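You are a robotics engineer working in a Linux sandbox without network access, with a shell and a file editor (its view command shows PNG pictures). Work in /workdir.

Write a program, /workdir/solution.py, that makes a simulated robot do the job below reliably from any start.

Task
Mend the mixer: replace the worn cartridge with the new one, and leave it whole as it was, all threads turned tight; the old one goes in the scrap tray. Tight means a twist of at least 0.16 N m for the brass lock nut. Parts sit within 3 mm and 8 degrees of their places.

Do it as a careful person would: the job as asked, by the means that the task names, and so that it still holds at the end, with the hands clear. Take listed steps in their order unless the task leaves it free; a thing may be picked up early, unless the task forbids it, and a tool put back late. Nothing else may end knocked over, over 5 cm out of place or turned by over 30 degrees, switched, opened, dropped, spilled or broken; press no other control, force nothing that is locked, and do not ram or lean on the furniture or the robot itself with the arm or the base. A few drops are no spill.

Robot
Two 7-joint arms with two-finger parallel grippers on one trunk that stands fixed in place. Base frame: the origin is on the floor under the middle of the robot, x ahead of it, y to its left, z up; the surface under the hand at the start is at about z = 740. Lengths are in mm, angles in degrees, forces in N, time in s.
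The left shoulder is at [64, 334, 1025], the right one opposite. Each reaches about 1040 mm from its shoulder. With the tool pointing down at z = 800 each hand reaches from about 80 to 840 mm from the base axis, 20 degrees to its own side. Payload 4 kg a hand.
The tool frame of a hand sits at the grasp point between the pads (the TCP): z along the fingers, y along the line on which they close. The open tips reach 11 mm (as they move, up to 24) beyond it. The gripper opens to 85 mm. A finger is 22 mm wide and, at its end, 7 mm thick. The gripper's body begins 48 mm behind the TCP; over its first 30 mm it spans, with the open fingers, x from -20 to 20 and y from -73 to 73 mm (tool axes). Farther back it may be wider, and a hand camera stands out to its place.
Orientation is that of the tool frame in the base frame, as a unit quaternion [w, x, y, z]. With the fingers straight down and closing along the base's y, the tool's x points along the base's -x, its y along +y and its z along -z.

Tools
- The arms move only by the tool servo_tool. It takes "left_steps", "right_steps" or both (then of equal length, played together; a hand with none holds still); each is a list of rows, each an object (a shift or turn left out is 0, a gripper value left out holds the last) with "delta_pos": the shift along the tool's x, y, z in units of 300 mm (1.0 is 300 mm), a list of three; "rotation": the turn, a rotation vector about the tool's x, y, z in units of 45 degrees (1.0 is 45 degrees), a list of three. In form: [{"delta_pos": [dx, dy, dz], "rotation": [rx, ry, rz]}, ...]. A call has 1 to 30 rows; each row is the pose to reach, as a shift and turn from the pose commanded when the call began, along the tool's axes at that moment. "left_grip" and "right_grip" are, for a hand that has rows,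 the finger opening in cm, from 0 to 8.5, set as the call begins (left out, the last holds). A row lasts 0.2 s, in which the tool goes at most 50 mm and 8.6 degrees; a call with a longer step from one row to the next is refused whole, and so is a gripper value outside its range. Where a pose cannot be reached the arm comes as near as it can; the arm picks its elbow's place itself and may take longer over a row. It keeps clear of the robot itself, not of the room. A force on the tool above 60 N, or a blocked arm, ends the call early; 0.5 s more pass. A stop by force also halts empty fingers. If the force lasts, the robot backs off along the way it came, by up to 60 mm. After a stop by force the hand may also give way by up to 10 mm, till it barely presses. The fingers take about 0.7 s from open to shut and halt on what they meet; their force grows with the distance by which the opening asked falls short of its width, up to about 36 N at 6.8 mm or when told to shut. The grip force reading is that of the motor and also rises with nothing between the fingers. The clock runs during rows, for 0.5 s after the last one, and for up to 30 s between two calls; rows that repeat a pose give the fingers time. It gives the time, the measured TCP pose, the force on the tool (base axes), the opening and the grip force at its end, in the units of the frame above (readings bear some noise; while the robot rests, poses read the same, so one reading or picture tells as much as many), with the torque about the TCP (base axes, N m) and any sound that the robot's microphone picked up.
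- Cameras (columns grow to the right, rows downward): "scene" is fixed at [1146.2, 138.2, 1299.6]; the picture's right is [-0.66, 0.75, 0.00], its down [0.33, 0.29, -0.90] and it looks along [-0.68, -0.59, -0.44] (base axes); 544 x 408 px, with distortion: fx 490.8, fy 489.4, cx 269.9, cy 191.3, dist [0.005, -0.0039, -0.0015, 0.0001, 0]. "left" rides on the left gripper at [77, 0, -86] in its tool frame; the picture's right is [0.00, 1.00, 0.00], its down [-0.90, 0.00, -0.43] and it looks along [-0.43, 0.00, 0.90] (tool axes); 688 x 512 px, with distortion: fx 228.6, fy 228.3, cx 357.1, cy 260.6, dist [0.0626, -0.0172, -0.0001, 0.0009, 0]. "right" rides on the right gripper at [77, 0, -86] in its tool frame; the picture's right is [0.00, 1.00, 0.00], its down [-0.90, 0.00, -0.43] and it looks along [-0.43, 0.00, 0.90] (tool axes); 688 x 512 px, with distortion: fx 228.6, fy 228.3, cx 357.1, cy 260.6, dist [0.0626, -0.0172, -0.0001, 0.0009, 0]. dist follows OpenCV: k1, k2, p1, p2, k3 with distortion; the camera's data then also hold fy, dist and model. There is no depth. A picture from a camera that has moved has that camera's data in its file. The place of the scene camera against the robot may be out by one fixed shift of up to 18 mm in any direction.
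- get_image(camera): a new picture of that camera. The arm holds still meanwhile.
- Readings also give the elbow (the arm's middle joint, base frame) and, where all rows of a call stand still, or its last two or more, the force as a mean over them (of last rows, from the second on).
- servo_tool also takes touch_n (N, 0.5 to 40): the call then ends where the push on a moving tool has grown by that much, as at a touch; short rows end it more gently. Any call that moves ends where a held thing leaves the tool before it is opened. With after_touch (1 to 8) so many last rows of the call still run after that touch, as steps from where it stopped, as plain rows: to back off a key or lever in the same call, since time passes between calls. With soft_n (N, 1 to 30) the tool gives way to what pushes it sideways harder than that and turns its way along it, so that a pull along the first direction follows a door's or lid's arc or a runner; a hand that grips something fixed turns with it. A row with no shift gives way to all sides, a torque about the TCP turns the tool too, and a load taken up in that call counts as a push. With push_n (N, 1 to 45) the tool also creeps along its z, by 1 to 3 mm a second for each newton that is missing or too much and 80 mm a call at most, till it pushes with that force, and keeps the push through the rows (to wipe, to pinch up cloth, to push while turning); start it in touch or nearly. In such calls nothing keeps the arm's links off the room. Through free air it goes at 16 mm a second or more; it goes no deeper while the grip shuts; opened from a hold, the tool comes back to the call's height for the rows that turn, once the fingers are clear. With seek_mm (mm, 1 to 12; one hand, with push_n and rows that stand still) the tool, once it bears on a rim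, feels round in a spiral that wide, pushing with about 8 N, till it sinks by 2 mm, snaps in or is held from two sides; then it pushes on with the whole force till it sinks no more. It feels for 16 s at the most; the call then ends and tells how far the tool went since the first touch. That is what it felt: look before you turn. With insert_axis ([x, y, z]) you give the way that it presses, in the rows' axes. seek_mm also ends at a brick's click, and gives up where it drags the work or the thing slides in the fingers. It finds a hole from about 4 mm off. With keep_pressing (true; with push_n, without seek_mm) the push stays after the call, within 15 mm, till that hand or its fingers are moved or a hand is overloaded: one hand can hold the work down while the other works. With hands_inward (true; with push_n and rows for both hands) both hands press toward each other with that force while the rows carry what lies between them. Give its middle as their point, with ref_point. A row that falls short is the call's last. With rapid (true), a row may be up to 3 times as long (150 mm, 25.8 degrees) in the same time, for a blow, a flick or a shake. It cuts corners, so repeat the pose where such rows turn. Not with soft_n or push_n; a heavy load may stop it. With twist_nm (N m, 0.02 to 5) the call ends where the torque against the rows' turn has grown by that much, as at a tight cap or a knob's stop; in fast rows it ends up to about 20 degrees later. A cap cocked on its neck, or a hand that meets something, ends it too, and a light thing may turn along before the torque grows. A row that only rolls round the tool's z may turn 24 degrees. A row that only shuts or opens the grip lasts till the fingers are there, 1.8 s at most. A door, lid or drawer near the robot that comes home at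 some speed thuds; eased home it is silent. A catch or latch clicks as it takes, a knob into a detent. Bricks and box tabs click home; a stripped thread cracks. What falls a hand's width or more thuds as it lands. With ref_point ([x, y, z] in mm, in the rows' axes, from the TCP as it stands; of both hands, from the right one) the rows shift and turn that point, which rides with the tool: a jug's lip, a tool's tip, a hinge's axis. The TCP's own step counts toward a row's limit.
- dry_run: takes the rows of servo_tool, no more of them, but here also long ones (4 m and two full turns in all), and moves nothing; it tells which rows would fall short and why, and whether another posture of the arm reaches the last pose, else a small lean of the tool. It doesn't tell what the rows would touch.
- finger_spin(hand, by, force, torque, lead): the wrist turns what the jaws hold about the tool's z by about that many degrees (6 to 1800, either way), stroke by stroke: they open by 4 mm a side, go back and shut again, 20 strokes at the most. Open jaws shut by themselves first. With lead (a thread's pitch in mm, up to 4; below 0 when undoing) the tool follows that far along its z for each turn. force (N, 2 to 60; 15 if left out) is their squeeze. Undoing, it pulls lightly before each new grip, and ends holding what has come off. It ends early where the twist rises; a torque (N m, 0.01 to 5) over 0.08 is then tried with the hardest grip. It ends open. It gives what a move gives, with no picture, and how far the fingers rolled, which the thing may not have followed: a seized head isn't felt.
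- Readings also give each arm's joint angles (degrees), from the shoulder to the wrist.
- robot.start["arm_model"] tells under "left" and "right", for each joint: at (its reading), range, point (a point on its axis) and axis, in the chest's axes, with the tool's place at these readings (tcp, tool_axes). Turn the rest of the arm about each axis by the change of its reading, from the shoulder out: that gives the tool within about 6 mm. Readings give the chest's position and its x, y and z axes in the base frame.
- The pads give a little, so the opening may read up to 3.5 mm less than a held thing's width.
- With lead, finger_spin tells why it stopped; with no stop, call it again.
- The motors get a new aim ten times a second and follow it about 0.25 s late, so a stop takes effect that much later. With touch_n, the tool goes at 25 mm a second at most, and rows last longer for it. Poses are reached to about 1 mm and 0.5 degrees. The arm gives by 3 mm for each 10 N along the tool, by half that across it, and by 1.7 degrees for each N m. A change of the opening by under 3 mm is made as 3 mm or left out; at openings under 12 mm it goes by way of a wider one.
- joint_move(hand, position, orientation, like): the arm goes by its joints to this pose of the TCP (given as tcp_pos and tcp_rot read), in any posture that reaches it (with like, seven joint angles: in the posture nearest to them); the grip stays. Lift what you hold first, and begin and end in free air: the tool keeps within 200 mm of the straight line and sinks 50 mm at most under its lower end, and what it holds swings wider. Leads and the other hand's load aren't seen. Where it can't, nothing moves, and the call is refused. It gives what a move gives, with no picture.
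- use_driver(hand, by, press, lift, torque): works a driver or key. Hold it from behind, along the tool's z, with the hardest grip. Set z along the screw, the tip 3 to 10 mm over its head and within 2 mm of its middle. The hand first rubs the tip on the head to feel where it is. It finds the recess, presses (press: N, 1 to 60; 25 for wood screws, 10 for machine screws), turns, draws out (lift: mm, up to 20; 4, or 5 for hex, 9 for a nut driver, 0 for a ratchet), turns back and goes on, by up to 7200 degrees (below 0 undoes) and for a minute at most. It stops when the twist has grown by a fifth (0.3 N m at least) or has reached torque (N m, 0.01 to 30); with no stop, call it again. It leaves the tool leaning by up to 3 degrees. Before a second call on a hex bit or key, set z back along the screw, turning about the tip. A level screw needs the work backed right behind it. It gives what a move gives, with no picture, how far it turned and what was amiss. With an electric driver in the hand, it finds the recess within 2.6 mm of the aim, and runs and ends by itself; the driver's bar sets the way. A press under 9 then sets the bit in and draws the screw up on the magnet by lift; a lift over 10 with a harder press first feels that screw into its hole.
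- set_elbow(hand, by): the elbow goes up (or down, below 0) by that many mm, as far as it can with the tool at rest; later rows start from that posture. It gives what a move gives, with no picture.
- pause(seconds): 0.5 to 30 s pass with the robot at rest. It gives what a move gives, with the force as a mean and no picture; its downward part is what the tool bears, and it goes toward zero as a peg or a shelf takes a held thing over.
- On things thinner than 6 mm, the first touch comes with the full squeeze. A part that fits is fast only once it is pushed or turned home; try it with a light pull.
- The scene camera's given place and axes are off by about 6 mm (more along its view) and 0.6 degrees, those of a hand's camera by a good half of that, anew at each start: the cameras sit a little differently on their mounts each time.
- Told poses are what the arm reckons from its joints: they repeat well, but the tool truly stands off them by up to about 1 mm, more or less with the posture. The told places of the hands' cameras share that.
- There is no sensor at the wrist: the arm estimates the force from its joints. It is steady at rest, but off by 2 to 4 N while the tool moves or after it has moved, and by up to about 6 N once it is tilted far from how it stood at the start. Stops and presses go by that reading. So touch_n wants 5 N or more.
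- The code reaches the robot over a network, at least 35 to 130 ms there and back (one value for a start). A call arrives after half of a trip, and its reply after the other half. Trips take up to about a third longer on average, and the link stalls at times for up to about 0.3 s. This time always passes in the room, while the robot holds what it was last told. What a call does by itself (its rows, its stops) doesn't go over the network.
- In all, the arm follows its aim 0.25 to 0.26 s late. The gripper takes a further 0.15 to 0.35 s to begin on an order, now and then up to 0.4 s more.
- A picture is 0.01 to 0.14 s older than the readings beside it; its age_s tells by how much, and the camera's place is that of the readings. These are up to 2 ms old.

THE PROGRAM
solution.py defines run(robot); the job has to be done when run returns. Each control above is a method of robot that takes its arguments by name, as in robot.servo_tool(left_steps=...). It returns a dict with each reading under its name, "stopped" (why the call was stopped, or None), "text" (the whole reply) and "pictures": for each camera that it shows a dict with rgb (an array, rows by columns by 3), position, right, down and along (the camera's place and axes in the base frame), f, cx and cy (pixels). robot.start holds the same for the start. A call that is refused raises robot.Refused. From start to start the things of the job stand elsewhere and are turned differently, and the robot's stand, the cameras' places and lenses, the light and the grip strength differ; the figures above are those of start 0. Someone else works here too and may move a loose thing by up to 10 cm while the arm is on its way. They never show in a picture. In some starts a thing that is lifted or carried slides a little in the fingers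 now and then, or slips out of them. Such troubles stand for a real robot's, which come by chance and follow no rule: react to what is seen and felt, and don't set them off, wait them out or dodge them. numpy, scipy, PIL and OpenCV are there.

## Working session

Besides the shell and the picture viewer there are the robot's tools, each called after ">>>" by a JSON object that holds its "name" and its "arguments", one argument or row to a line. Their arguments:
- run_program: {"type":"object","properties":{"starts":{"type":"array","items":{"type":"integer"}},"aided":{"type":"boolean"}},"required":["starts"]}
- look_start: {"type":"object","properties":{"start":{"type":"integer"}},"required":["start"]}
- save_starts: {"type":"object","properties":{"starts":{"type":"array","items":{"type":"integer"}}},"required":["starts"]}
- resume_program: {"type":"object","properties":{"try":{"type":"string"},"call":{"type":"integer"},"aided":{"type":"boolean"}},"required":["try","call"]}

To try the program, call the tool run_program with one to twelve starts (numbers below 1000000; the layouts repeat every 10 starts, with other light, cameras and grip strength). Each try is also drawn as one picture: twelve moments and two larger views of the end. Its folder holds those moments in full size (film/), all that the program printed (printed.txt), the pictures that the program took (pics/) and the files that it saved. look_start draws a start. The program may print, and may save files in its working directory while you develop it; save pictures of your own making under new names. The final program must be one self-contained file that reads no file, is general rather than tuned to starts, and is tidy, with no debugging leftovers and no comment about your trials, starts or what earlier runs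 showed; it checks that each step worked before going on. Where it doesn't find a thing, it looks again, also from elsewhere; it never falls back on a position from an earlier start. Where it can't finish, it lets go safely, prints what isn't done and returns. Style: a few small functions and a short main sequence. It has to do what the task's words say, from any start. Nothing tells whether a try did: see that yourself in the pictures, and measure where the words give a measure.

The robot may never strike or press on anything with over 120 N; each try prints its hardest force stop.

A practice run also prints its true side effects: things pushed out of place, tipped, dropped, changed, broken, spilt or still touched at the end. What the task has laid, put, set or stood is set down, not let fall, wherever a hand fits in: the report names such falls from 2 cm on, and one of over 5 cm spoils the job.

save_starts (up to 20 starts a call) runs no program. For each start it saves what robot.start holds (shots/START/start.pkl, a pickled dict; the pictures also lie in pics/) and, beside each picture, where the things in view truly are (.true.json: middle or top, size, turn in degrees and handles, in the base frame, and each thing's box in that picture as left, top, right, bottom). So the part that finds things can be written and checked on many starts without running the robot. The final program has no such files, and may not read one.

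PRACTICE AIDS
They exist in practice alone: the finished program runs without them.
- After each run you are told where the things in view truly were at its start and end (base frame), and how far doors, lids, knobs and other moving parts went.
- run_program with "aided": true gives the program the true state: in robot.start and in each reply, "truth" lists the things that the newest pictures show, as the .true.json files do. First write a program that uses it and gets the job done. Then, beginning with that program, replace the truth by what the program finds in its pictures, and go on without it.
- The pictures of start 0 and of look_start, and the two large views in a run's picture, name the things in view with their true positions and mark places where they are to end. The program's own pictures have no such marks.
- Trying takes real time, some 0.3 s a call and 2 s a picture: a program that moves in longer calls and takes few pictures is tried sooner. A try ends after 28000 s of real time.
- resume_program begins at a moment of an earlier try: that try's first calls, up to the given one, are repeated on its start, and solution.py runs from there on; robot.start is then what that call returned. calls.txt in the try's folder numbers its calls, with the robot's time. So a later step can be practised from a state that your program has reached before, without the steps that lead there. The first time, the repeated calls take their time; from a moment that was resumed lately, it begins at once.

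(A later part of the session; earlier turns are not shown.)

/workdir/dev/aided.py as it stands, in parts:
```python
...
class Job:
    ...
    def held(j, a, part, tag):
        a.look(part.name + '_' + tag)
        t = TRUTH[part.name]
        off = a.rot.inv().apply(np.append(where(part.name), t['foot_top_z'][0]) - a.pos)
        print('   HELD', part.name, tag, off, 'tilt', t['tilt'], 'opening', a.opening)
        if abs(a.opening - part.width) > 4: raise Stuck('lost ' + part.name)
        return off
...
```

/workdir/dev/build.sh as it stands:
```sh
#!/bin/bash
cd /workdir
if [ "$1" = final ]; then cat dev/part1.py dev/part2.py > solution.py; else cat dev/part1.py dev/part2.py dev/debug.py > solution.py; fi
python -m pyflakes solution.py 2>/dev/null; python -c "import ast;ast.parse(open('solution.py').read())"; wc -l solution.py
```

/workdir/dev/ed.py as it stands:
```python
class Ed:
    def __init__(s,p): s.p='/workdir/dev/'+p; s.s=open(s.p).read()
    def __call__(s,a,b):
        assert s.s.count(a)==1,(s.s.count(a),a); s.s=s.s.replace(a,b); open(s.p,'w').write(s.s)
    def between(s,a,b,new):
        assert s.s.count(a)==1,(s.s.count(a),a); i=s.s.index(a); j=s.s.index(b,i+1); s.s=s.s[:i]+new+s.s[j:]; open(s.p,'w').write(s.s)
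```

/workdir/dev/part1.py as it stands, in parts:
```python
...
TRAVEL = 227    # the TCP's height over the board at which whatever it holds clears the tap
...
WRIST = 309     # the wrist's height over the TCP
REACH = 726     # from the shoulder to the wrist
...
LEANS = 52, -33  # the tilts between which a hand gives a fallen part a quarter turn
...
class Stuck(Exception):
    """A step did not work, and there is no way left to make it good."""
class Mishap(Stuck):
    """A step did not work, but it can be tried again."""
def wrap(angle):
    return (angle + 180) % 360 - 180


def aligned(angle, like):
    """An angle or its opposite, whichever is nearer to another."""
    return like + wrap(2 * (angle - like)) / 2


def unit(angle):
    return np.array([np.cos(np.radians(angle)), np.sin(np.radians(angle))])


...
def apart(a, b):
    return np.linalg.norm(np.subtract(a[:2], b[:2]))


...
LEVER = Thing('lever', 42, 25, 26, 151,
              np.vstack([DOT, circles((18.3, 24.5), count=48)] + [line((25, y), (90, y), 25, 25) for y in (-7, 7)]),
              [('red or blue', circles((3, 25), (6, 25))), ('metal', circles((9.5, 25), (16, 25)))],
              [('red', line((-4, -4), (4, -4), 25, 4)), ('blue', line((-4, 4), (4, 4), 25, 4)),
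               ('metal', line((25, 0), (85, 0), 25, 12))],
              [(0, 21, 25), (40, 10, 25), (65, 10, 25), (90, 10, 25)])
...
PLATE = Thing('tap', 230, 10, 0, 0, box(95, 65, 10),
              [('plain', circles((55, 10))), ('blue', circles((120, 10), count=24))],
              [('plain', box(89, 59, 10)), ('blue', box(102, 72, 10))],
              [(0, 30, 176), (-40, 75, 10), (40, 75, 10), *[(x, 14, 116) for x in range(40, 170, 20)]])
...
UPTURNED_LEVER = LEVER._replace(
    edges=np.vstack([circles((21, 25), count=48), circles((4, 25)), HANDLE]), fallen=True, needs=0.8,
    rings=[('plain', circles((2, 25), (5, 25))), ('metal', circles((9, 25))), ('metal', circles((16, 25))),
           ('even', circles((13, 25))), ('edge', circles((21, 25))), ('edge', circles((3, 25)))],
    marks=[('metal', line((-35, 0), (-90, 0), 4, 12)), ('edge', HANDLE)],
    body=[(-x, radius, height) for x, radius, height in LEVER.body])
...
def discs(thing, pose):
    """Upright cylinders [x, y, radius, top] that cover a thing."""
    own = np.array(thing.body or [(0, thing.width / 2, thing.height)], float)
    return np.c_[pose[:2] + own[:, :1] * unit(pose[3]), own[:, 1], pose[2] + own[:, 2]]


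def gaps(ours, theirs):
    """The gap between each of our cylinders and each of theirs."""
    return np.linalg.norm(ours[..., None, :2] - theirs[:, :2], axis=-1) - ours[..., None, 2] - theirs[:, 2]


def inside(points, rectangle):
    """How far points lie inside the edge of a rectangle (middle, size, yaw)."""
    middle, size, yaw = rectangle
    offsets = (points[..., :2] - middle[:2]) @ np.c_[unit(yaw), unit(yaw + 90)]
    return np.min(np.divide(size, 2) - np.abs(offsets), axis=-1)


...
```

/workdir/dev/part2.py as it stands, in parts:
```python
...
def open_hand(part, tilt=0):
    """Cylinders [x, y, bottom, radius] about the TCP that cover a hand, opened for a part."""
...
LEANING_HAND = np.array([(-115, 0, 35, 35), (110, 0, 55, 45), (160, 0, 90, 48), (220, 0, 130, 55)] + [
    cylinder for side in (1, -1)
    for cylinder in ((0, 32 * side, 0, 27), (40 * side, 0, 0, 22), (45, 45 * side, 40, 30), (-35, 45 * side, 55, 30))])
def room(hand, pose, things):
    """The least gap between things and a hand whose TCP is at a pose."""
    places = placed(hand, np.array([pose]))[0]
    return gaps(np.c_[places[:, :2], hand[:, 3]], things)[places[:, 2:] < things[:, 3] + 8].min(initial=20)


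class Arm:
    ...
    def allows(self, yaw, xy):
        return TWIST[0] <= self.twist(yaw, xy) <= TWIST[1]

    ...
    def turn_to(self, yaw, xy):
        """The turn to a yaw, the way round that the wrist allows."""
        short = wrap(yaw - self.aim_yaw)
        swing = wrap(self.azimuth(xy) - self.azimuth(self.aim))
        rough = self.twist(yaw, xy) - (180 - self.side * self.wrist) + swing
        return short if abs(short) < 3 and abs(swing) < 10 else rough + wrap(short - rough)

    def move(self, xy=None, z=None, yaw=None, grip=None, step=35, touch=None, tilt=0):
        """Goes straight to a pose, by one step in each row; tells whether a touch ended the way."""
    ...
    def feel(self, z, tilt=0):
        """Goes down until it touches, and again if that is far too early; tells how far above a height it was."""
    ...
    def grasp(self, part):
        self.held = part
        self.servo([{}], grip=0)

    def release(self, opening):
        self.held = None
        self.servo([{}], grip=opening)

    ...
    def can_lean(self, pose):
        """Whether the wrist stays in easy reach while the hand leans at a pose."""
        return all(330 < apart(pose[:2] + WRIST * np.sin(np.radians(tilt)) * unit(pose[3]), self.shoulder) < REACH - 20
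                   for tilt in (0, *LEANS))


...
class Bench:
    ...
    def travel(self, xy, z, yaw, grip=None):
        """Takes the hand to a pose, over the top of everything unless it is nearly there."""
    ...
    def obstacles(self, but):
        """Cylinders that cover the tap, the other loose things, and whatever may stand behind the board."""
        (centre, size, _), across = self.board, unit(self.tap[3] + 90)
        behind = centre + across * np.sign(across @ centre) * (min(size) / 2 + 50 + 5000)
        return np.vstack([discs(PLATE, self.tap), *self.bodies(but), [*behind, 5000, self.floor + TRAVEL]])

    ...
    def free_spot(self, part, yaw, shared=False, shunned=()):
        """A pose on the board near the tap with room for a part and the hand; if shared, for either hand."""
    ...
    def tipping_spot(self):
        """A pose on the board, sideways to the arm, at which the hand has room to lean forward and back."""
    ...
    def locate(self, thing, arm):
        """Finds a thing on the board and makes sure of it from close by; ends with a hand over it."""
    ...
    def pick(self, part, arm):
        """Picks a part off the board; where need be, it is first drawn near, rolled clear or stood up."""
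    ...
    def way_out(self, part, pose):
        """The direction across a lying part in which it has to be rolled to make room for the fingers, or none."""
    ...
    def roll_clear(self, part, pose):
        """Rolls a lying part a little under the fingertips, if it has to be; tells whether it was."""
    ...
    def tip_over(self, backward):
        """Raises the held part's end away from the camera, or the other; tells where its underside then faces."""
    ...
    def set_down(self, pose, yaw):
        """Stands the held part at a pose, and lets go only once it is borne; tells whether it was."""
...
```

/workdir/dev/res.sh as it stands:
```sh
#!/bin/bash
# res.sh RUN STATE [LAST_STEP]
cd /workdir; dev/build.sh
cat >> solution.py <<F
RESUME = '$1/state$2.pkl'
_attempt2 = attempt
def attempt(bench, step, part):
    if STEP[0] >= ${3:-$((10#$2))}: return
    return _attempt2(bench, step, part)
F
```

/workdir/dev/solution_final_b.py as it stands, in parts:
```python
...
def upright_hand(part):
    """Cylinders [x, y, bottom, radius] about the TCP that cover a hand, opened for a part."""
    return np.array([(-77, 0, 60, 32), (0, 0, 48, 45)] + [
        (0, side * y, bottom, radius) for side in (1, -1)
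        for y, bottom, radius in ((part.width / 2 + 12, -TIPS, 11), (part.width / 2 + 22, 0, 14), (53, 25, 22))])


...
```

```bash
cd /workdir/dev; python - <<'EOF'
from ed import Ed
e=Ed('part2.py')
e.between('    def can_lean(self, pose):','# ---------------------------------------------------------------- The work place','''    def can_lean(self, pose, *tilts):
        """Whether the wrist stays in easy reach while the hand leans at a pose."""
        return all(330 < apart(pose[:2] + WRIST * np.sin(np.radians(tilt)) * unit(pose[3]), self.shoulder) < REACH - 20
                   for tilt in tilts)


''')
e.between('    def clear_yaw(self, part, pose):','    def free_spot(','''    def clearance(self, part, pose, yaw, tilt=0):
        """The room round a hand that grips a part at a pose."""
        grip, things = [*pose[:2] + tilt / 4 * unit(yaw), pose[2] + part.hold, yaw], self.obstacles(but=part)
        return room(open_hand(part, tilt), grip, things[things[:, 3] > pose[2] + 1])

    def grip_yaws(self, part, pose):
        """The yaws at which the hand can grip a part at a pose."""
        play = np.arange(-30, 31, 15) * (part.name == LEVER.name)
        yaws = pose[3] + np.r_[play, play + 180] if part.marks else self.tap[3] + np.arange(0, 360, 15)
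        return [yaw for yaw in yaws if self.arm.allows(yaw, pose)]

    def clear_yaw(self, part, pose):
        """The yaw that leaves the hand most room when it grips a part at a pose."""
        def worth(yaw):
            askew = abs(aligned(yaw - self.tap[3], 0))
            return self.clearance(part, pose, yaw) - askew / 15 - abs(self.arm.turn_to(yaw, pose)) / 100
        return max(self.grip_yaws(part, pose), key=worth)

''')
e('''        poses = [pose for pose in poses if inside(pose, self.board) > 35 and arm.can_lean(pose)]
        rooms = [min(room(LEANING_HAND, pose, things), inside(pose, self.board) - 35) for pose in poses]
        if max(rooms, default=-np.inf) < -10:
            raise Stuck(f'there is no room to stand the {arm.held.name} up')
        return poses[np.argmax(rooms)]
''','''
        def worth(pose):
            swept = np.vstack([discs(arm.held, pose + [0, 0, 0, turn]) for turn in (0, 180)])
            return min(room(LEANING_HAND, pose, things), inside(pose, self.board) - 35,
                       gaps(swept, things).min(), inside(swept, self.board).min())
        best = max((pose for pose in poses if inside(pose, self.board) > 35 and arm.can_lean(pose, 0, *LEANS)),
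                   key=worth, default=None)
        if best is None or worth(best) < -10:
            raise Stuck(f'there is no room to stand the {arm.held.name} up')
        return best
''')
e("if room(upright_hand(part), [*pose[:2], z, yaw], self.obstacles(but=part)) < 0:","if room(open_hand(part), [*pose[:2], z, yaw], self.obstacles(but=part)) < 0:")
e('''    def inspect(self, thing, arm, shunned):''','''    def lean_away(self, part, pose):
        """Leans the hand over a part that an upright hand has no room to grip; tells whether that helps."""
        upright = self.clearance(part, pose, self.clear_yaw(part, pose))
        leaning, yaw, tilt = max(((self.clearance(part, pose, yaw, tilt), yaw, tilt) for yaw in self.grip_yaws(part, pose)
                                  for tilt in LEANS if self.arm.can_lean([*pose[:3], yaw], tilt)), default=(upright, 0, 0))
        if upright > 0 or leaning < max(upright + 5, -8):
            return False
        self.travel(pose, self.floor + TRAVEL, yaw, part.width + 22)
        self.arm.move(tilt=tilt)
        return True

    def inspect(self, thing, arm, shunned):''')
e.between('    def pick(self, part, arm):','    def way_out(','''    def pick(self, part, arm):
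        """Picks a part off the board; where need be, it is first set aside, rolled clear or stood up."""
        top = 0
        for _ in range(12):
            pose, form = self.locate(part, arm), self.forms[part.name]
            if form.rolls and part.height < part.width:  # the ends of a short part look alike
                pose[3] = aligned(pose[3], top)
            if self.arm.aim_tilt > 3 or self.lean_away(form, pose):
                self.set_aside(form, pose)
            elif not (form.rolls and self.roll_clear(form, pose)):
                yaw = self.clear_yaw(form, pose)
                self.travel(pose, self.arm.aim[2] if abs(wrap(yaw - self.arm.aim_yaw)) < 20 else self.floor + TRAVEL, yaw)
                self.lift(form, pose)
                if not form.fallen:
                    return
                top = self.tip_over(backward=abs(self.held_turn) > 90)
        raise Stuck(f'the {part.name} could not be stood up')

    def lift(self, part, pose, tilt=0):
        """Grips the part that the hand is over, and raises it a little."""
        arm = self.arm
        if arm.move(z=pose[2] + part.hold, step=5, touch=10, tilt=tilt):
            if arm.place[2] > pose[2] + part.hold + PLATE.height + 3:
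                raise Mishap(f'the fingers met something on their way to the {part.name}')
            arm.move(z=arm.place[2] + 2, tilt=tilt)  # a fingertip stands on the foot plate
        arm.grasp(part)
        arm.move(z=arm.aim[2] + 30, step=10, tilt=tilt)
        self.held_turn = wrap(pose[3] - arm.yaw)
        del self.places[part.name]

    def set_aside(self, part, pose):
        """Carries the part that the hand leans over to where an upright hand can take it."""
        arm, tilt = self.arm, self.arm.aim_tilt
        arm.move(pose[:2] + tilt / 4 * unit(arm.yaw), tilt=tilt)
        self.lift(part, pose, tilt)
        arm.move(z=self.floor + TRAVEL, step=20, tilt=tilt)
        pose = self.tipping_spot()
        arm.move(pose, yaw=pose[3], tilt=tilt)
        arm.move(z=self.floor + part.hold + 60, tilt=tilt)
        if abs(arm.feel(self.floor + part.hold, tilt)) > 18:
            raise Mishap(f'the {part.name} could not be set down')
        self.places[part.name] = pose
        arm.release(part.width + 20)
        arm.move(z=self.floor + TRAVEL, tilt=tilt)

''')
e('''        hand, things, across = upright_hand(part), self.obstacles(but=part), unit(pose[3] + 90)
''','''        across = unit(pose[3] + 90)
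''')
e('''            grip = [*place[:2], place[2] + part.hold, self.clear_yaw(part, place)]
            return min(room(hand, grip, things), inside(place, self.board) - 20, 0) - abs(shift) / 10
''','''            clearance = self.clearance(part, place, self.clear_yaw(part, place))
            return min(clearance, inside(place, self.board) - 20, 0) - abs(shift) / 10
''')
e("key=lambda yaw: room(upright_hand(part),","key=lambda yaw: room(open_hand(part),")
e.between('    def tip_over(self, backward):','    def set_down(','''    def tip_over(self, backward):
        """Raises the held part's end away from the camera, or the other; tells where its underside then faces."""
        arm, form, pose = self.arm, self.arm.held, self.tipping_spot()
        first, last = LEANS[::-1] if backward else LEANS
        self.travel(pose, self.floor + form.hold + 30, pose[3] - aligned(self.held_turn, 0) * bool(form.marks))
        arm.feel(self.floor + form.hold)
        self.places[form.name] = pose
        arm.release(form.width + 10)
        arm.move(z=self.floor + form.hold, yaw=pose[3], tilt=first)
        arm.grasp(form)
        if form is UPTURNED_LEVER:
            self.swing_over(pose, first, last)
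        else:
            arm.move(z=self.floor + 70, tilt=first)
            arm.move(tilt=last)
        arm.feel(self.floor + 27, last)
        arm.release(form.width + 20)
        arm.move(z=self.floor + 140, tilt=last)
        return pose[3] + 180 * backward

    def swing_over(self, pose, first, last):
        """Stands the held lever on its handle's tip and lays it over that; its hub turns between the pads."""
        arm, toward_tip, tilt = self.arm, np.sign(first) * unit(pose[3]), last - 12 * np.sign(first)
        arm.move(z=self.floor + 125, tilt=first)
        arm.move(pose[:2] + 70 * toward_tip, tilt=tilt)
        arm.feel(self.floor + 100, tilt)
        for along, height in ((40, 90), (10, 62), (0, 34)):
            arm.move(pose[:2] + along * toward_tip, self.floor + height, step=5, tilt=last)

''')
EOF
grep -n "upright_hand\|draw_near" *.py | grep -v "_v[0-9]\|solution_final"; cd ..; grep -h "SAMPLE lever" runs/046_start2{1,3,5,9}/printed.txt; sed -n 28,40p runs/045_start120/calls.txt
```

```text
e12.py:71:e("""def upright_hand(opening):
e12.py:76:""", """def upright_hand(part):
e12.py:84:        def worth(yaw):""", """        arm, hand, things = self.arm, upright_hand(part), self.obstacles(but=part)
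e12.py:93:        if room(upright_hand(part), [*pose[:2], z, yaw], self.obstacles(but=part)) < 0:""")
e12.py:101:                if not self.forms[name].fallen and room(upright_hand(part), pose, body) < 10]
e14.py:49:        arm, hand, things, across = self.arm, upright_hand(part), self.obstacles(but=part), unit(pose[3] + 90)
e15.py:9:        hand, things, across = upright_hand(part), self.obstacles(but=part), unit(pose[3] + 90)
e15.py:23:                  key=lambda yaw: room(upright_hand(part), [*pose[:2], top, yaw], self.obstacles(but=part)))
whole.py:286:def upright_hand(opening):
whole.py:638:        hand, things = upright_hand(part.width + 20) if hand is None else hand, self.obstacles(but=part)
SAMPLE lever          s    6 call 33 pic 14 along    36 across   122 z   13 tilt 180 yaw -1 foot [ 1. 26.]
SAMPLE lever          s  -41 call 35 pic 14 along    62 across    89 z   12 tilt 180 yaw -168 foot [-0. 25.]
SAMPLE lever          s  -17 call 33 pic 14 along    36 across     1 z  155 tilt 30 yaw -2 foot [114. 197.]
SAMPLE lever          s    9 call 47 pic 19 along    17 across    85 z   22 tilt 171 yaw -72 foot [-0. 43.]
SAMPLE lever          s  -34 call 35 pic 14 along    94 across     8 z   24 tilt 168 yaw -164 foot [-2. 50.]
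28 67.0 s get_image
29 68.8 s servo_tool
30 71.0 s servo_tool
31 73.0 s servo_tool
32 75.0 s servo_tool
33 76.6 s servo_tool
34 78.2 s servo_tool
35 80.0 s servo_tool
36 80.1 s get_image
37 81.9 s get_image
38 83.4 s servo_tool
39 83.5 s get_image
40 85.0 s servo_tool
```

```bash
cd /workdir; dev/res.sh 046_start21 02
```

```text
1208 solution.py
```

>>> {"name": "resume_program", "arguments": {
  "try": "046_start21",
  "call": 33,
  "aided": true
}}

```text
start 21: the program ran to its end; ended at 202 s after 56 calls; force stops 0; side effects: none; picture: runs/047_start21/film.png
truly, at the start (base frame, mm): new cartridge middle [399.0, 22.0, 796.0], turned -100.0 degrees; tap lever middle [521.0, 218.0, 913.0], turned -90.0 degrees; chrome shroud middle [521.0, 180.0, 877.0], turned -90.0 degrees; scrap tray top [514.0, -68.0, 755.0], turned -134.0 degrees; mixer tap body middle [521.0, 217.0, 809.0], turned -90.0 degrees; blue work board middle [476.0, 210.0, 745.0], turned -90.0 degrees; scrap tray middle [514.0, -68.0, 763.0], turned 46.0 degrees
truly, at the end (base frame, mm): new cartridge middle [399.0, 22.0, 796.0], turned -100.0 degrees; tap lever middle [401.0, 299.0, 763.0], turned -88.0 degrees; chrome shroud middle [521.0, 180.0, 877.0], turned -90.0 degrees; worn cartridge middle [521.0, 180.0, 872.0], turned -90.0 degrees; scrap tray top [514.0, -68.0, 755.0], turned -134.0 degrees
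```

```bash
cd /workdir; grep -v "\. search\|\. fit" runs/047_start21/printed.txt | cut -c1-220 | head -120
```

```text
        TRUE new cartridge [399.0, 22.0, 796.0] yaw -100.0 tilt 0 [751.0, 842.0]
        TRUE tap lever [414.0, 218.0, 770.0] yaw -89.0 tilt 127 [740.0, 799.0]
        TRUE chrome shroud [521.0, 180.0, 877.0] yaw -90.0 tilt 0 [853.0, 901.0]
        TRUE mixer tap body [521.0, 217.0, 809.0] yaw -90.0 tilt 0 [751.0, 867.0]
        TRUE blue work board [476.0, 210.0, 745.0] yaw -90.0 tilt 0 [740.0, 751.0]
        TRUE scrap tray [514.0, -68.0, 763.0] yaw 46.0 tilt 0 [751.0, 776.0]
        TRUE mixer leaflet [815.0, 154.0, 873.0] yaw -96.0 tilt 0 [740.0, 1005.0]
=== [0] step 2 after call 0: take_off lever
[81.2] travel<view_tap l [520.4 181.2 976.8] yaw 90.4 F [-0.9  0.1 -0.5] T 0.10 open 62.0 J [  8  28 -15  84   8  69  66] {'left_grip': 6.2}  
        TRUE tap lever [399.0, 217.0, 763.0] yaw -91.0 tilt 180 [751.0, 776.0]
        TRUE brass lock nut [521.0, 180.0, 875.0] yaw -90.0 tilt 0 [854.0, 896.0]
        TRUE worn cartridge [521.0, 179.0, 872.0] yaw -90.0 tilt 0 [827.0, 918.0]
[81.2] look v001_view_tap_lift_off
[81.2] look v002_see_lever_lift_off
[84.8] see_lever<lift_off l [496.3 189.6 976.9] yaw 90.4 F [ 0.3  0.  -0.1] T -0.05 open 62.0 J [  7  25 -15  89   7  67  66]   
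[84.8] look v003_see_lever_lift_off
[86.4] see_lever<lift_off l [472.8 197.8 977.3] yaw 90.4 F [ 1.4  0.  -0.1] T 0.05 open 62.0 J [  6  22 -16  94   6  66  66]   
[86.4] look v004_see_lever_lift_off
[87.8] release<lift_off l [472.9 197.7 977.1] yaw 90.4 F [ 1.3  0.1 -0.4] T 0.05 open 62.0 J [  6  22 -16  94   6  66  66] {'left_grip': 6.2}  
[91.0] travel<locate l [481.  216.1 997.7] yaw 179.9 F [ 0.8 -0.2 -0.4] T -0.03 open 62.0 J [ 17  20   3  92  -1  68 -14]   
[91.0] look v005_locate_pick
      . spot lever-lying [398.6 181.4 750.4 270.7] 0.93 ERR [ 0.3  2.4 -0.6] tilt 180.0 yaw -178.3 (3.5s)
[96.0] travel<hover l [398.2 181.5 977.5] yaw -179.5 F [-0.5  0.7 -1.3] T 0.00 open 65.3 J [ 24  13   0 106   0  62 -24] {'left_grip': 6.4}  
        TRUE thrust ring [521.0, 180.0, 887.0] yaw -90.0 tilt 0 [883.0, 892.0]
[96.0] look v006_inspect_locate
      . spot lever-lying [398.3 180.7 750.4 269.7] 0.94 ERR [-0.1  1.7 -0.6] tilt 180.0 yaw -179.3 (1.9s)
[101.4] travel<pick l [398.2 181.  976.8] yaw -90.5 F [-0.2  1.5 -1.2] T -0.03 open 65.3 J [  34   12   13  106   -3   62 -109]   
[107.9] lift<pick l [397.5 180.7 834.7] yaw -90.6 F [0.3 0.9 0.1] T -0.08 open 65.3 J [  33   27   13  119  -10   36 -102] {'touch_n': 10}  
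[111.1] lift<pick l [397.9 180.6 776.5] yaw -90.6 F [-0.8  0.3  1.1] T 0.03 open 65.3 J [ 31  34  10 121 -14  25 -99] {'touch_n': 10}  
[112.9] grasp<lift l [398.1 180.7 776.7] yaw -90.2 F [-1.2  0.4  3.3] T 0.02 open 41.9 J [ 31  34  10 121 -14  25 -99] {'left_grip': 0.0}  
[114.3] lift<pick l [397.7 181.  806. ] yaw -90.2 F [-0.7 -0.3 -2.4] T 0.05 open 41.9 J [  33   31   13  120  -12   31 -101]   
      . tipping_spot [399.9 311.5 750.4  86. ] r 340 tw 90 room 20 (3.8s)
[119.8] rise<travel l [398.6 181.1 977.4] yaw -90.2 F [-0.9 -0.8 -1.8] T 0.05 open 41.9 J [  39   13   18  106   -4   62 -109]   
[124.8] travel<tip_over l [399.9 299.9 977.3] yaw 102.2 F [-0.6 -1.  -0.7] T 0.00 open 41.9 J [  6   9   1 110   0  61  73]   
[125.9] travel<tip_over l [400.  311.7 977.3] yaw 86.3 F [-1.4 -1.9 -1.7] T 0.01 open 41.9 J [  2   9   0 110   0  61  91]   
[127.7] travel<tip_over l [399.2 311.9 806. ] yaw 86.4 F [-0.7 -0.9 -0.8] T 0.01 open 41.9 J [  2  28  -1 125   1  27  90]   
[130.1] feel<new l [400.4 310.8 776.9] yaw 85.9 F [0.3 0.1 1.1] T -0.07 open 41.9 J [  2  33  -1 126   2  21  90] {'touch_n': 6.5} STOP row 10 (left hand): TOUCH 
      . feel 0.5 
[131.3] release<tip_over l [400.4 310.8 776.9] yaw 85.9 F [0.5 0.  0.2] T -0.07 open 52.1 J [  2  33  -1 126   2  21  90] {'left_grip': 5.2}  
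[133.5] tip_over<pick l [400.2 311.  776.6] yaw 85.9 tilt 52 F [-3.   1.9  0.6] T 0.53 open 52.1 J [-58  63 -38 110 -12  46 133]   
[135.3] grasp<tip_over l [400.3 310.9 776.6] yaw 85.9 tilt 52 F [-3.2  2.   0.7] T 0.55 open 41.6 J [-58  63 -38 110 -12  46 133] {'left_grip': 0.0}  
[136.7] swing_over<tip_over l [399.5 311.  875.6] yaw 85.9 tilt 52 F [-3.3  2.  -0.9] T 0.43 open 41.6 J [-61  51 -44 111 -16  56 128]   
[140.1] swing_over<tip_over l [404.4 381.7 875.8] yaw 86.1 tilt -45 F [ 0.9 -1.9 -1.2] T 0.24 open 41.6 J [ 28  33   2 120  48  58  30]   
[142.7] feel<new l [404.2 381.6 845.4] yaw 86.2 tilt -45 F [ 1.4 -0.9  0.6] T 0.14 open 41.6 J [ 28  38   3 121  51  54  25] {'touch_n': 6.5} STOP row 10 (left hand): TOUCH 
      . feel -5.0 
[144.8] swing_over<tip_over l [402.8 351.4 840.5] yaw 86.2 tilt -33 F [0.6 0.9 0.8] T 0.04 open 41.6 J [ 23  32  -2 122  45  49  33]   
[147.4] swing_over<tip_over l [400.7 321.6 812.3] yaw 86.0 tilt -33 F [ 1.  -1.   1.6] T 0.15 open 41.6 J [ 26  37  -2 120  45  48  28]   
[149.3] swing_over<tip_over l [399.7 311.2 783.6] yaw 86.1 tilt -33 F [1.5 0.7 0.5] T 0.12 open 41.6 J [ 28  41  -2 120  46  45  24]   
[150.8] feel<new l [400.2 310.6 775.6] yaw 86.0 tilt -33 F [ 0.9 -1.6  1.5] T 0.00 open 41.6 J [ 29  43  -1 120  47  44  23] {'touch_n': 6.5} STOP row 5 (left hand): TOUCH 
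      . feel -1.8 
[152.0] release<tip_over l [399.4 311.1 775.8] yaw 86.0 tilt -33 F [ 1.1 -1.1  0.3] T -0.04 open 62.4 J [ 29  42  -1 120  47  44  22] {'left_grip': 6.2}  
[153.5] tip_over<pick l [400.1 311.2 890.1] yaw 86.0 tilt -33 F [ 0.9 -0.8 -1.3] T 0.06 open 62.4 J [ 25  27  -6 116  38  60  37]   
[155.3] rise<travel l [400.1 311.2 977.4] yaw 85.8 F [-0.9  0.3 -1.6] T 0.13 open 62.4 J [ -6   9 -10 110   2  61  89]   
[158.4] travel<hover l [399.6 312.5 976.8] yaw 176.0 F [ 0.1 -1.2 -1.4] T -0.04 open 62.4 J [  2   9   0 110   0  61   2] {'left_grip': 6.4}  
[160.7] travel<hover l [399.1 312.1 820.3] yaw 176.0 F [ 0.1  0.5 -0.9] T 0.13 open 65.7 J [  3  26   0 124   0  30   1]   
        TRUE tap lever [400.0, 351.0, 763.0] yaw -92.0 tilt 0 [751.0, 776.0]
[160.7] look v007_inspect_locate
      . spot lever [398.5 313.7 750.4  86.7] 0.98 ERR [-0.2  0.7 -0.6] tilt 0.0 yaw -1.3 (2.1s)
[164.8] rise<travel l [399.1 311.9 977.8] yaw 176.0 F [ 0.2 -0.1 -0.9] T 0.00 open 65.7 J [  3   9   0 110   0  61   1]   
[168.0] travel<pick l [398.8 314.3 976.9] yaw 86.7 F [ 0.4 -0.3 -1. ] T -0.03 open 65.7 J [ -6   9 -10 110   2  61  88]   
[174.6] lift<pick l [398.3 314.  834.9] yaw 86.8 F [-0.7  0.7  0.2] T 0.00 open 65.3 J [ -4  24  -9 124   7  33  84] {'touch_n': 10}  
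[177.7] lift<pick l [398.5 313.9 776.3] yaw 86.8 F [-0.3  0.7  0.6] T 0.04 open 65.3 J [ -2  33  -6 126  10  21  81] {'touch_n': 10}  
[179.7] grasp<lift l [398.5 313.8 776.4] yaw 86.8 F [-0.7  0.6  0.5] T 0.04 open 41.9 J [ -2  33  -6 126  10  21  81] {'left_grip': 0.0}  
[181.0] lift<pick l [398.6 313.7 806.3] yaw 86.8 F [-0.3  0.5 -1.7] T -0.04 open 41.9 J [ -3  28  -7 125   8  27  83]   
      . free_spot lever [401.4 261.6 750.4  90.2] 
[183.0] rise<travel l [398.  314.1 977.7] yaw 86.8 F [-0.3 -0.1 -2.1] T -0.03 open 41.9 J [ -8  10 -11 110   2  61  89]   
[184.2] travel<set_down l [402.1 261.4 977.6] yaw 90.2 F [-0.2  0.8 -1.7] T -0.05 open 41.9 J [ -1  11 -14 108   3  62  75]   
[185.9] travel<set_down l [401.4 262.1 806.1] yaw 90.2 F [-0.4 -0.4  0.1] T 0.05 open 41.9 J [  3  29 -10 123  10  28  68]   
[188.4] feel<new l [402.1 261.9 776.5] yaw 90.2 F [-0.4  0.   0.8] T 0.00 open 41.9 J [  5  34  -8 124  12  23  67] {'touch_n': 6.5} STOP row 10 (left hand): TOUCH 
      . feel 0.1 
[189.6] release<set_down l [402.1 261.9 776.5] yaw 90.2 F [-0.1 -0.3  0.4] T -0.01 open 62.0 J [  5  34  -8 124  12  23  67] {'left_grip': 6.2}  
[190.7] set_down<park l [401.5 262.  820.6] yaw 90.3 F [-0.1  0.  -2.5] T -0.05 open 62.0 J [  2  27 -11 123  10  31  68]   
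[192.5] rise<travel l [401.5 261.3 977.3] yaw 90.3 F [-0.7 -0.7 -0.9] T -0.04 open 62.0 J [ -2  11 -16 109   3  61  75]   
[194.0] travel<hover l [400.7 260.9 977.2] yaw 120.0 F [-0.2 -0.7 -1.1] T 0.09 open 65.3 J [  1  10 -12 109   2  61  46] {'left_grip': 6.4}  
[195.8] travel<hover l [401.6 261.1 820.2] yaw 119.9 F [-1.1  0.5 -0.6] T 0.06 open 65.3 J [  4  27  -9 123   8  31  41]   
        TRUE tap lever [401.0, 299.0, 763.0] yaw -88.0 tilt 0 [751.0, 776.0]
[195.8] look v008_inspect_locate
      . spot lever [402.1 262.2 750.4  90.8] 0.98 ERR [-0.2  1.2 -0.6] tilt 0.0 yaw -1.2 (2.3s)
The mixer is mended.
[200.1] rise<switch l [400.8 261.6 977.5] yaw 120.4 F [-0.4  0.3 -0.7] T 0.05 open 65.3 J [  0  10 -13 109   3  61  45]   
[202.4] rest<switch l [ 340.   455.3 1110.1] yaw 100.1 F [-0.4 -0.4 -0.8] T 0.25 open 85.1 J [-21  -1   4  96   0  85 104] {'left_grip': 8.5}  
                                                                                                                                                                                                                            
```

View /workdir/runs/047_start21/film.png

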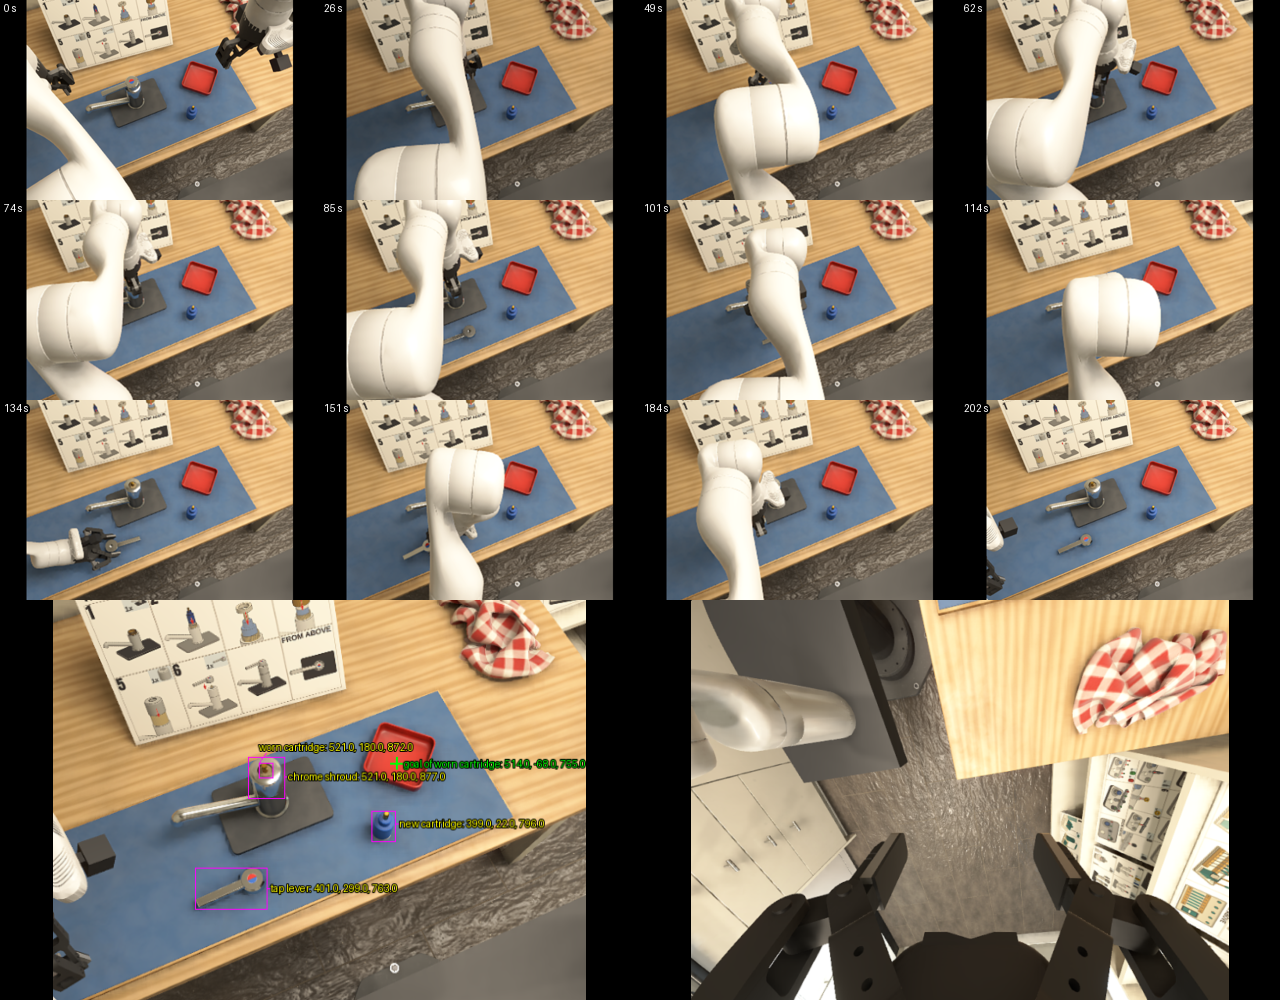

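```bash
cd /workdir; dev/res.sh 046_start23 02
```

```text
1208 solution.py
```

>>> {"name": "resume_program", "arguments": {
  "try": "046_start23",
  "call": 35,
  "aided": true
}}

```text
start 23: the program ran to its end; ended at 382 s after 128 calls; force stops 0; side effects: none; picture: runs/048_start23/film.png
truly, at the start (base frame, mm): new cartridge middle [576.0, -145.0, 796.0], turned 130.0 degrees; tap lever middle [571.0, 68.0, 913.0], turned -90.0 degrees; chrome shroud middle [571.0, 30.0, 877.0], turned -90.0 degrees; scrap tray top [546.0, -270.0, 755.0], turned 90.0 degrees; mixer tap body middle [571.0, 67.0, 809.0], turned -90.0 degrees; blue work board middle [526.0, 60.0, 745.0], turned -90.0 degrees; scrap tray middle [546.0, -270.0, 763.0], turned -90.0 degrees
truly, at the end (base frame, mm): new cartridge middle [576.0, -145.0, 796.0], turned 130.0 degrees; tap lever middle [443.0, 70.0, 763.0], turned -91.0 degrees; chrome shroud middle [571.0, 30.0, 877.0], turned -90.0 degrees; worn cartridge middle [571.0, 30.0, 872.0], turned -90.0 degrees; scrap tray top [546.0, -270.0, 755.0], turned 90.0 degrees; scrap tray middle [546.0, -270.0, 763.0], turned -90.0 degrees
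```

```bash
cd /workdir; dev/res.sh 046_start25 02
```

```text
1208 solution.py
```

>>> {"name": "resume_program", "arguments": {
  "try": "046_start25",
  "call": 47,
  "aided": true
}}

```text
start 25: the program ran to its end; ended at 215 s after 56 calls; force stops 0; side effects: none; picture: runs/049_start25/film.png
truly, at the start (base frame, mm): new cartridge middle [667.0, -71.0, 796.0], turned -177.0 degrees; tap lever middle [621.0, 118.0, 913.0], turned -90.0 degrees; chrome shroud middle [621.0, 80.0, 877.0], turned -90.0 degrees; scrap tray top [460.0, -76.0, 755.0], turned 96.0 degrees; mixer tap body middle [621.0, 117.0, 809.0], turned -90.0 degrees; blue work board middle [576.0, 110.0, 745.0], turned -90.0 degrees; scrap tray middle [460.0, -76.0, 763.0], turned -84.0 degrees
truly, at the end (base frame, mm): new cartridge middle [667.0, -71.0, 796.0], turned -177.0 degrees; tap lever middle [502.0, 232.0, 763.0], turned -92.0 degrees; chrome shroud middle [621.0, 80.0, 877.0], turned -90.0 degrees; worn cartridge middle [621.0, 80.0, 872.0], turned -90.0 degrees; scrap tray top [460.0, -76.0, 755.0], turned 96.0 degrees
```

```bash
cd /workdir; dev/res.sh 046_start24 02
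```

```text
1208 solution.py
```

>>> {"name": "resume_program", "arguments": {
  "try": "045_start124",
  "call": 35,
  "aided": true
}}

```text
start 124: the program ran to its end; ended at 369 s after 118 calls; force stops 0; side effects: none; picture: runs/050_start124/film.png
truly, at the start (base frame, mm): new cartridge middle [357.0, -45.0, 796.0], turned -102.0 degrees; tap lever middle [521.0, 218.0, 913.0], turned -90.0 degrees; chrome shroud middle [521.0, 180.0, 877.0], turned -90.0 degrees; scrap tray top [496.0, -120.0, 755.0], turned 90.0 degrees; scrap tray middle [496.0, -120.0, 763.0], turned -90.0 degrees; mixer tap body middle [521.0, 217.0, 809.0], turned -90.0 degrees; blue work board middle [476.0, 210.0, 745.0], turned -90.0 degrees
truly, at the end (base frame, mm): new cartridge middle [357.0, -45.0, 796.0], turned -102.0 degrees; tap lever middle [456.0, 351.0, 763.0], turned -104.0 degrees; chrome shroud middle [521.0, 180.0, 877.0], turned -90.0 degrees; worn cartridge middle [521.0, 180.0, 872.0], turned -90.0 degrees; scrap tray top [496.0, -120.0, 755.0], turned 90.0 degrees
```

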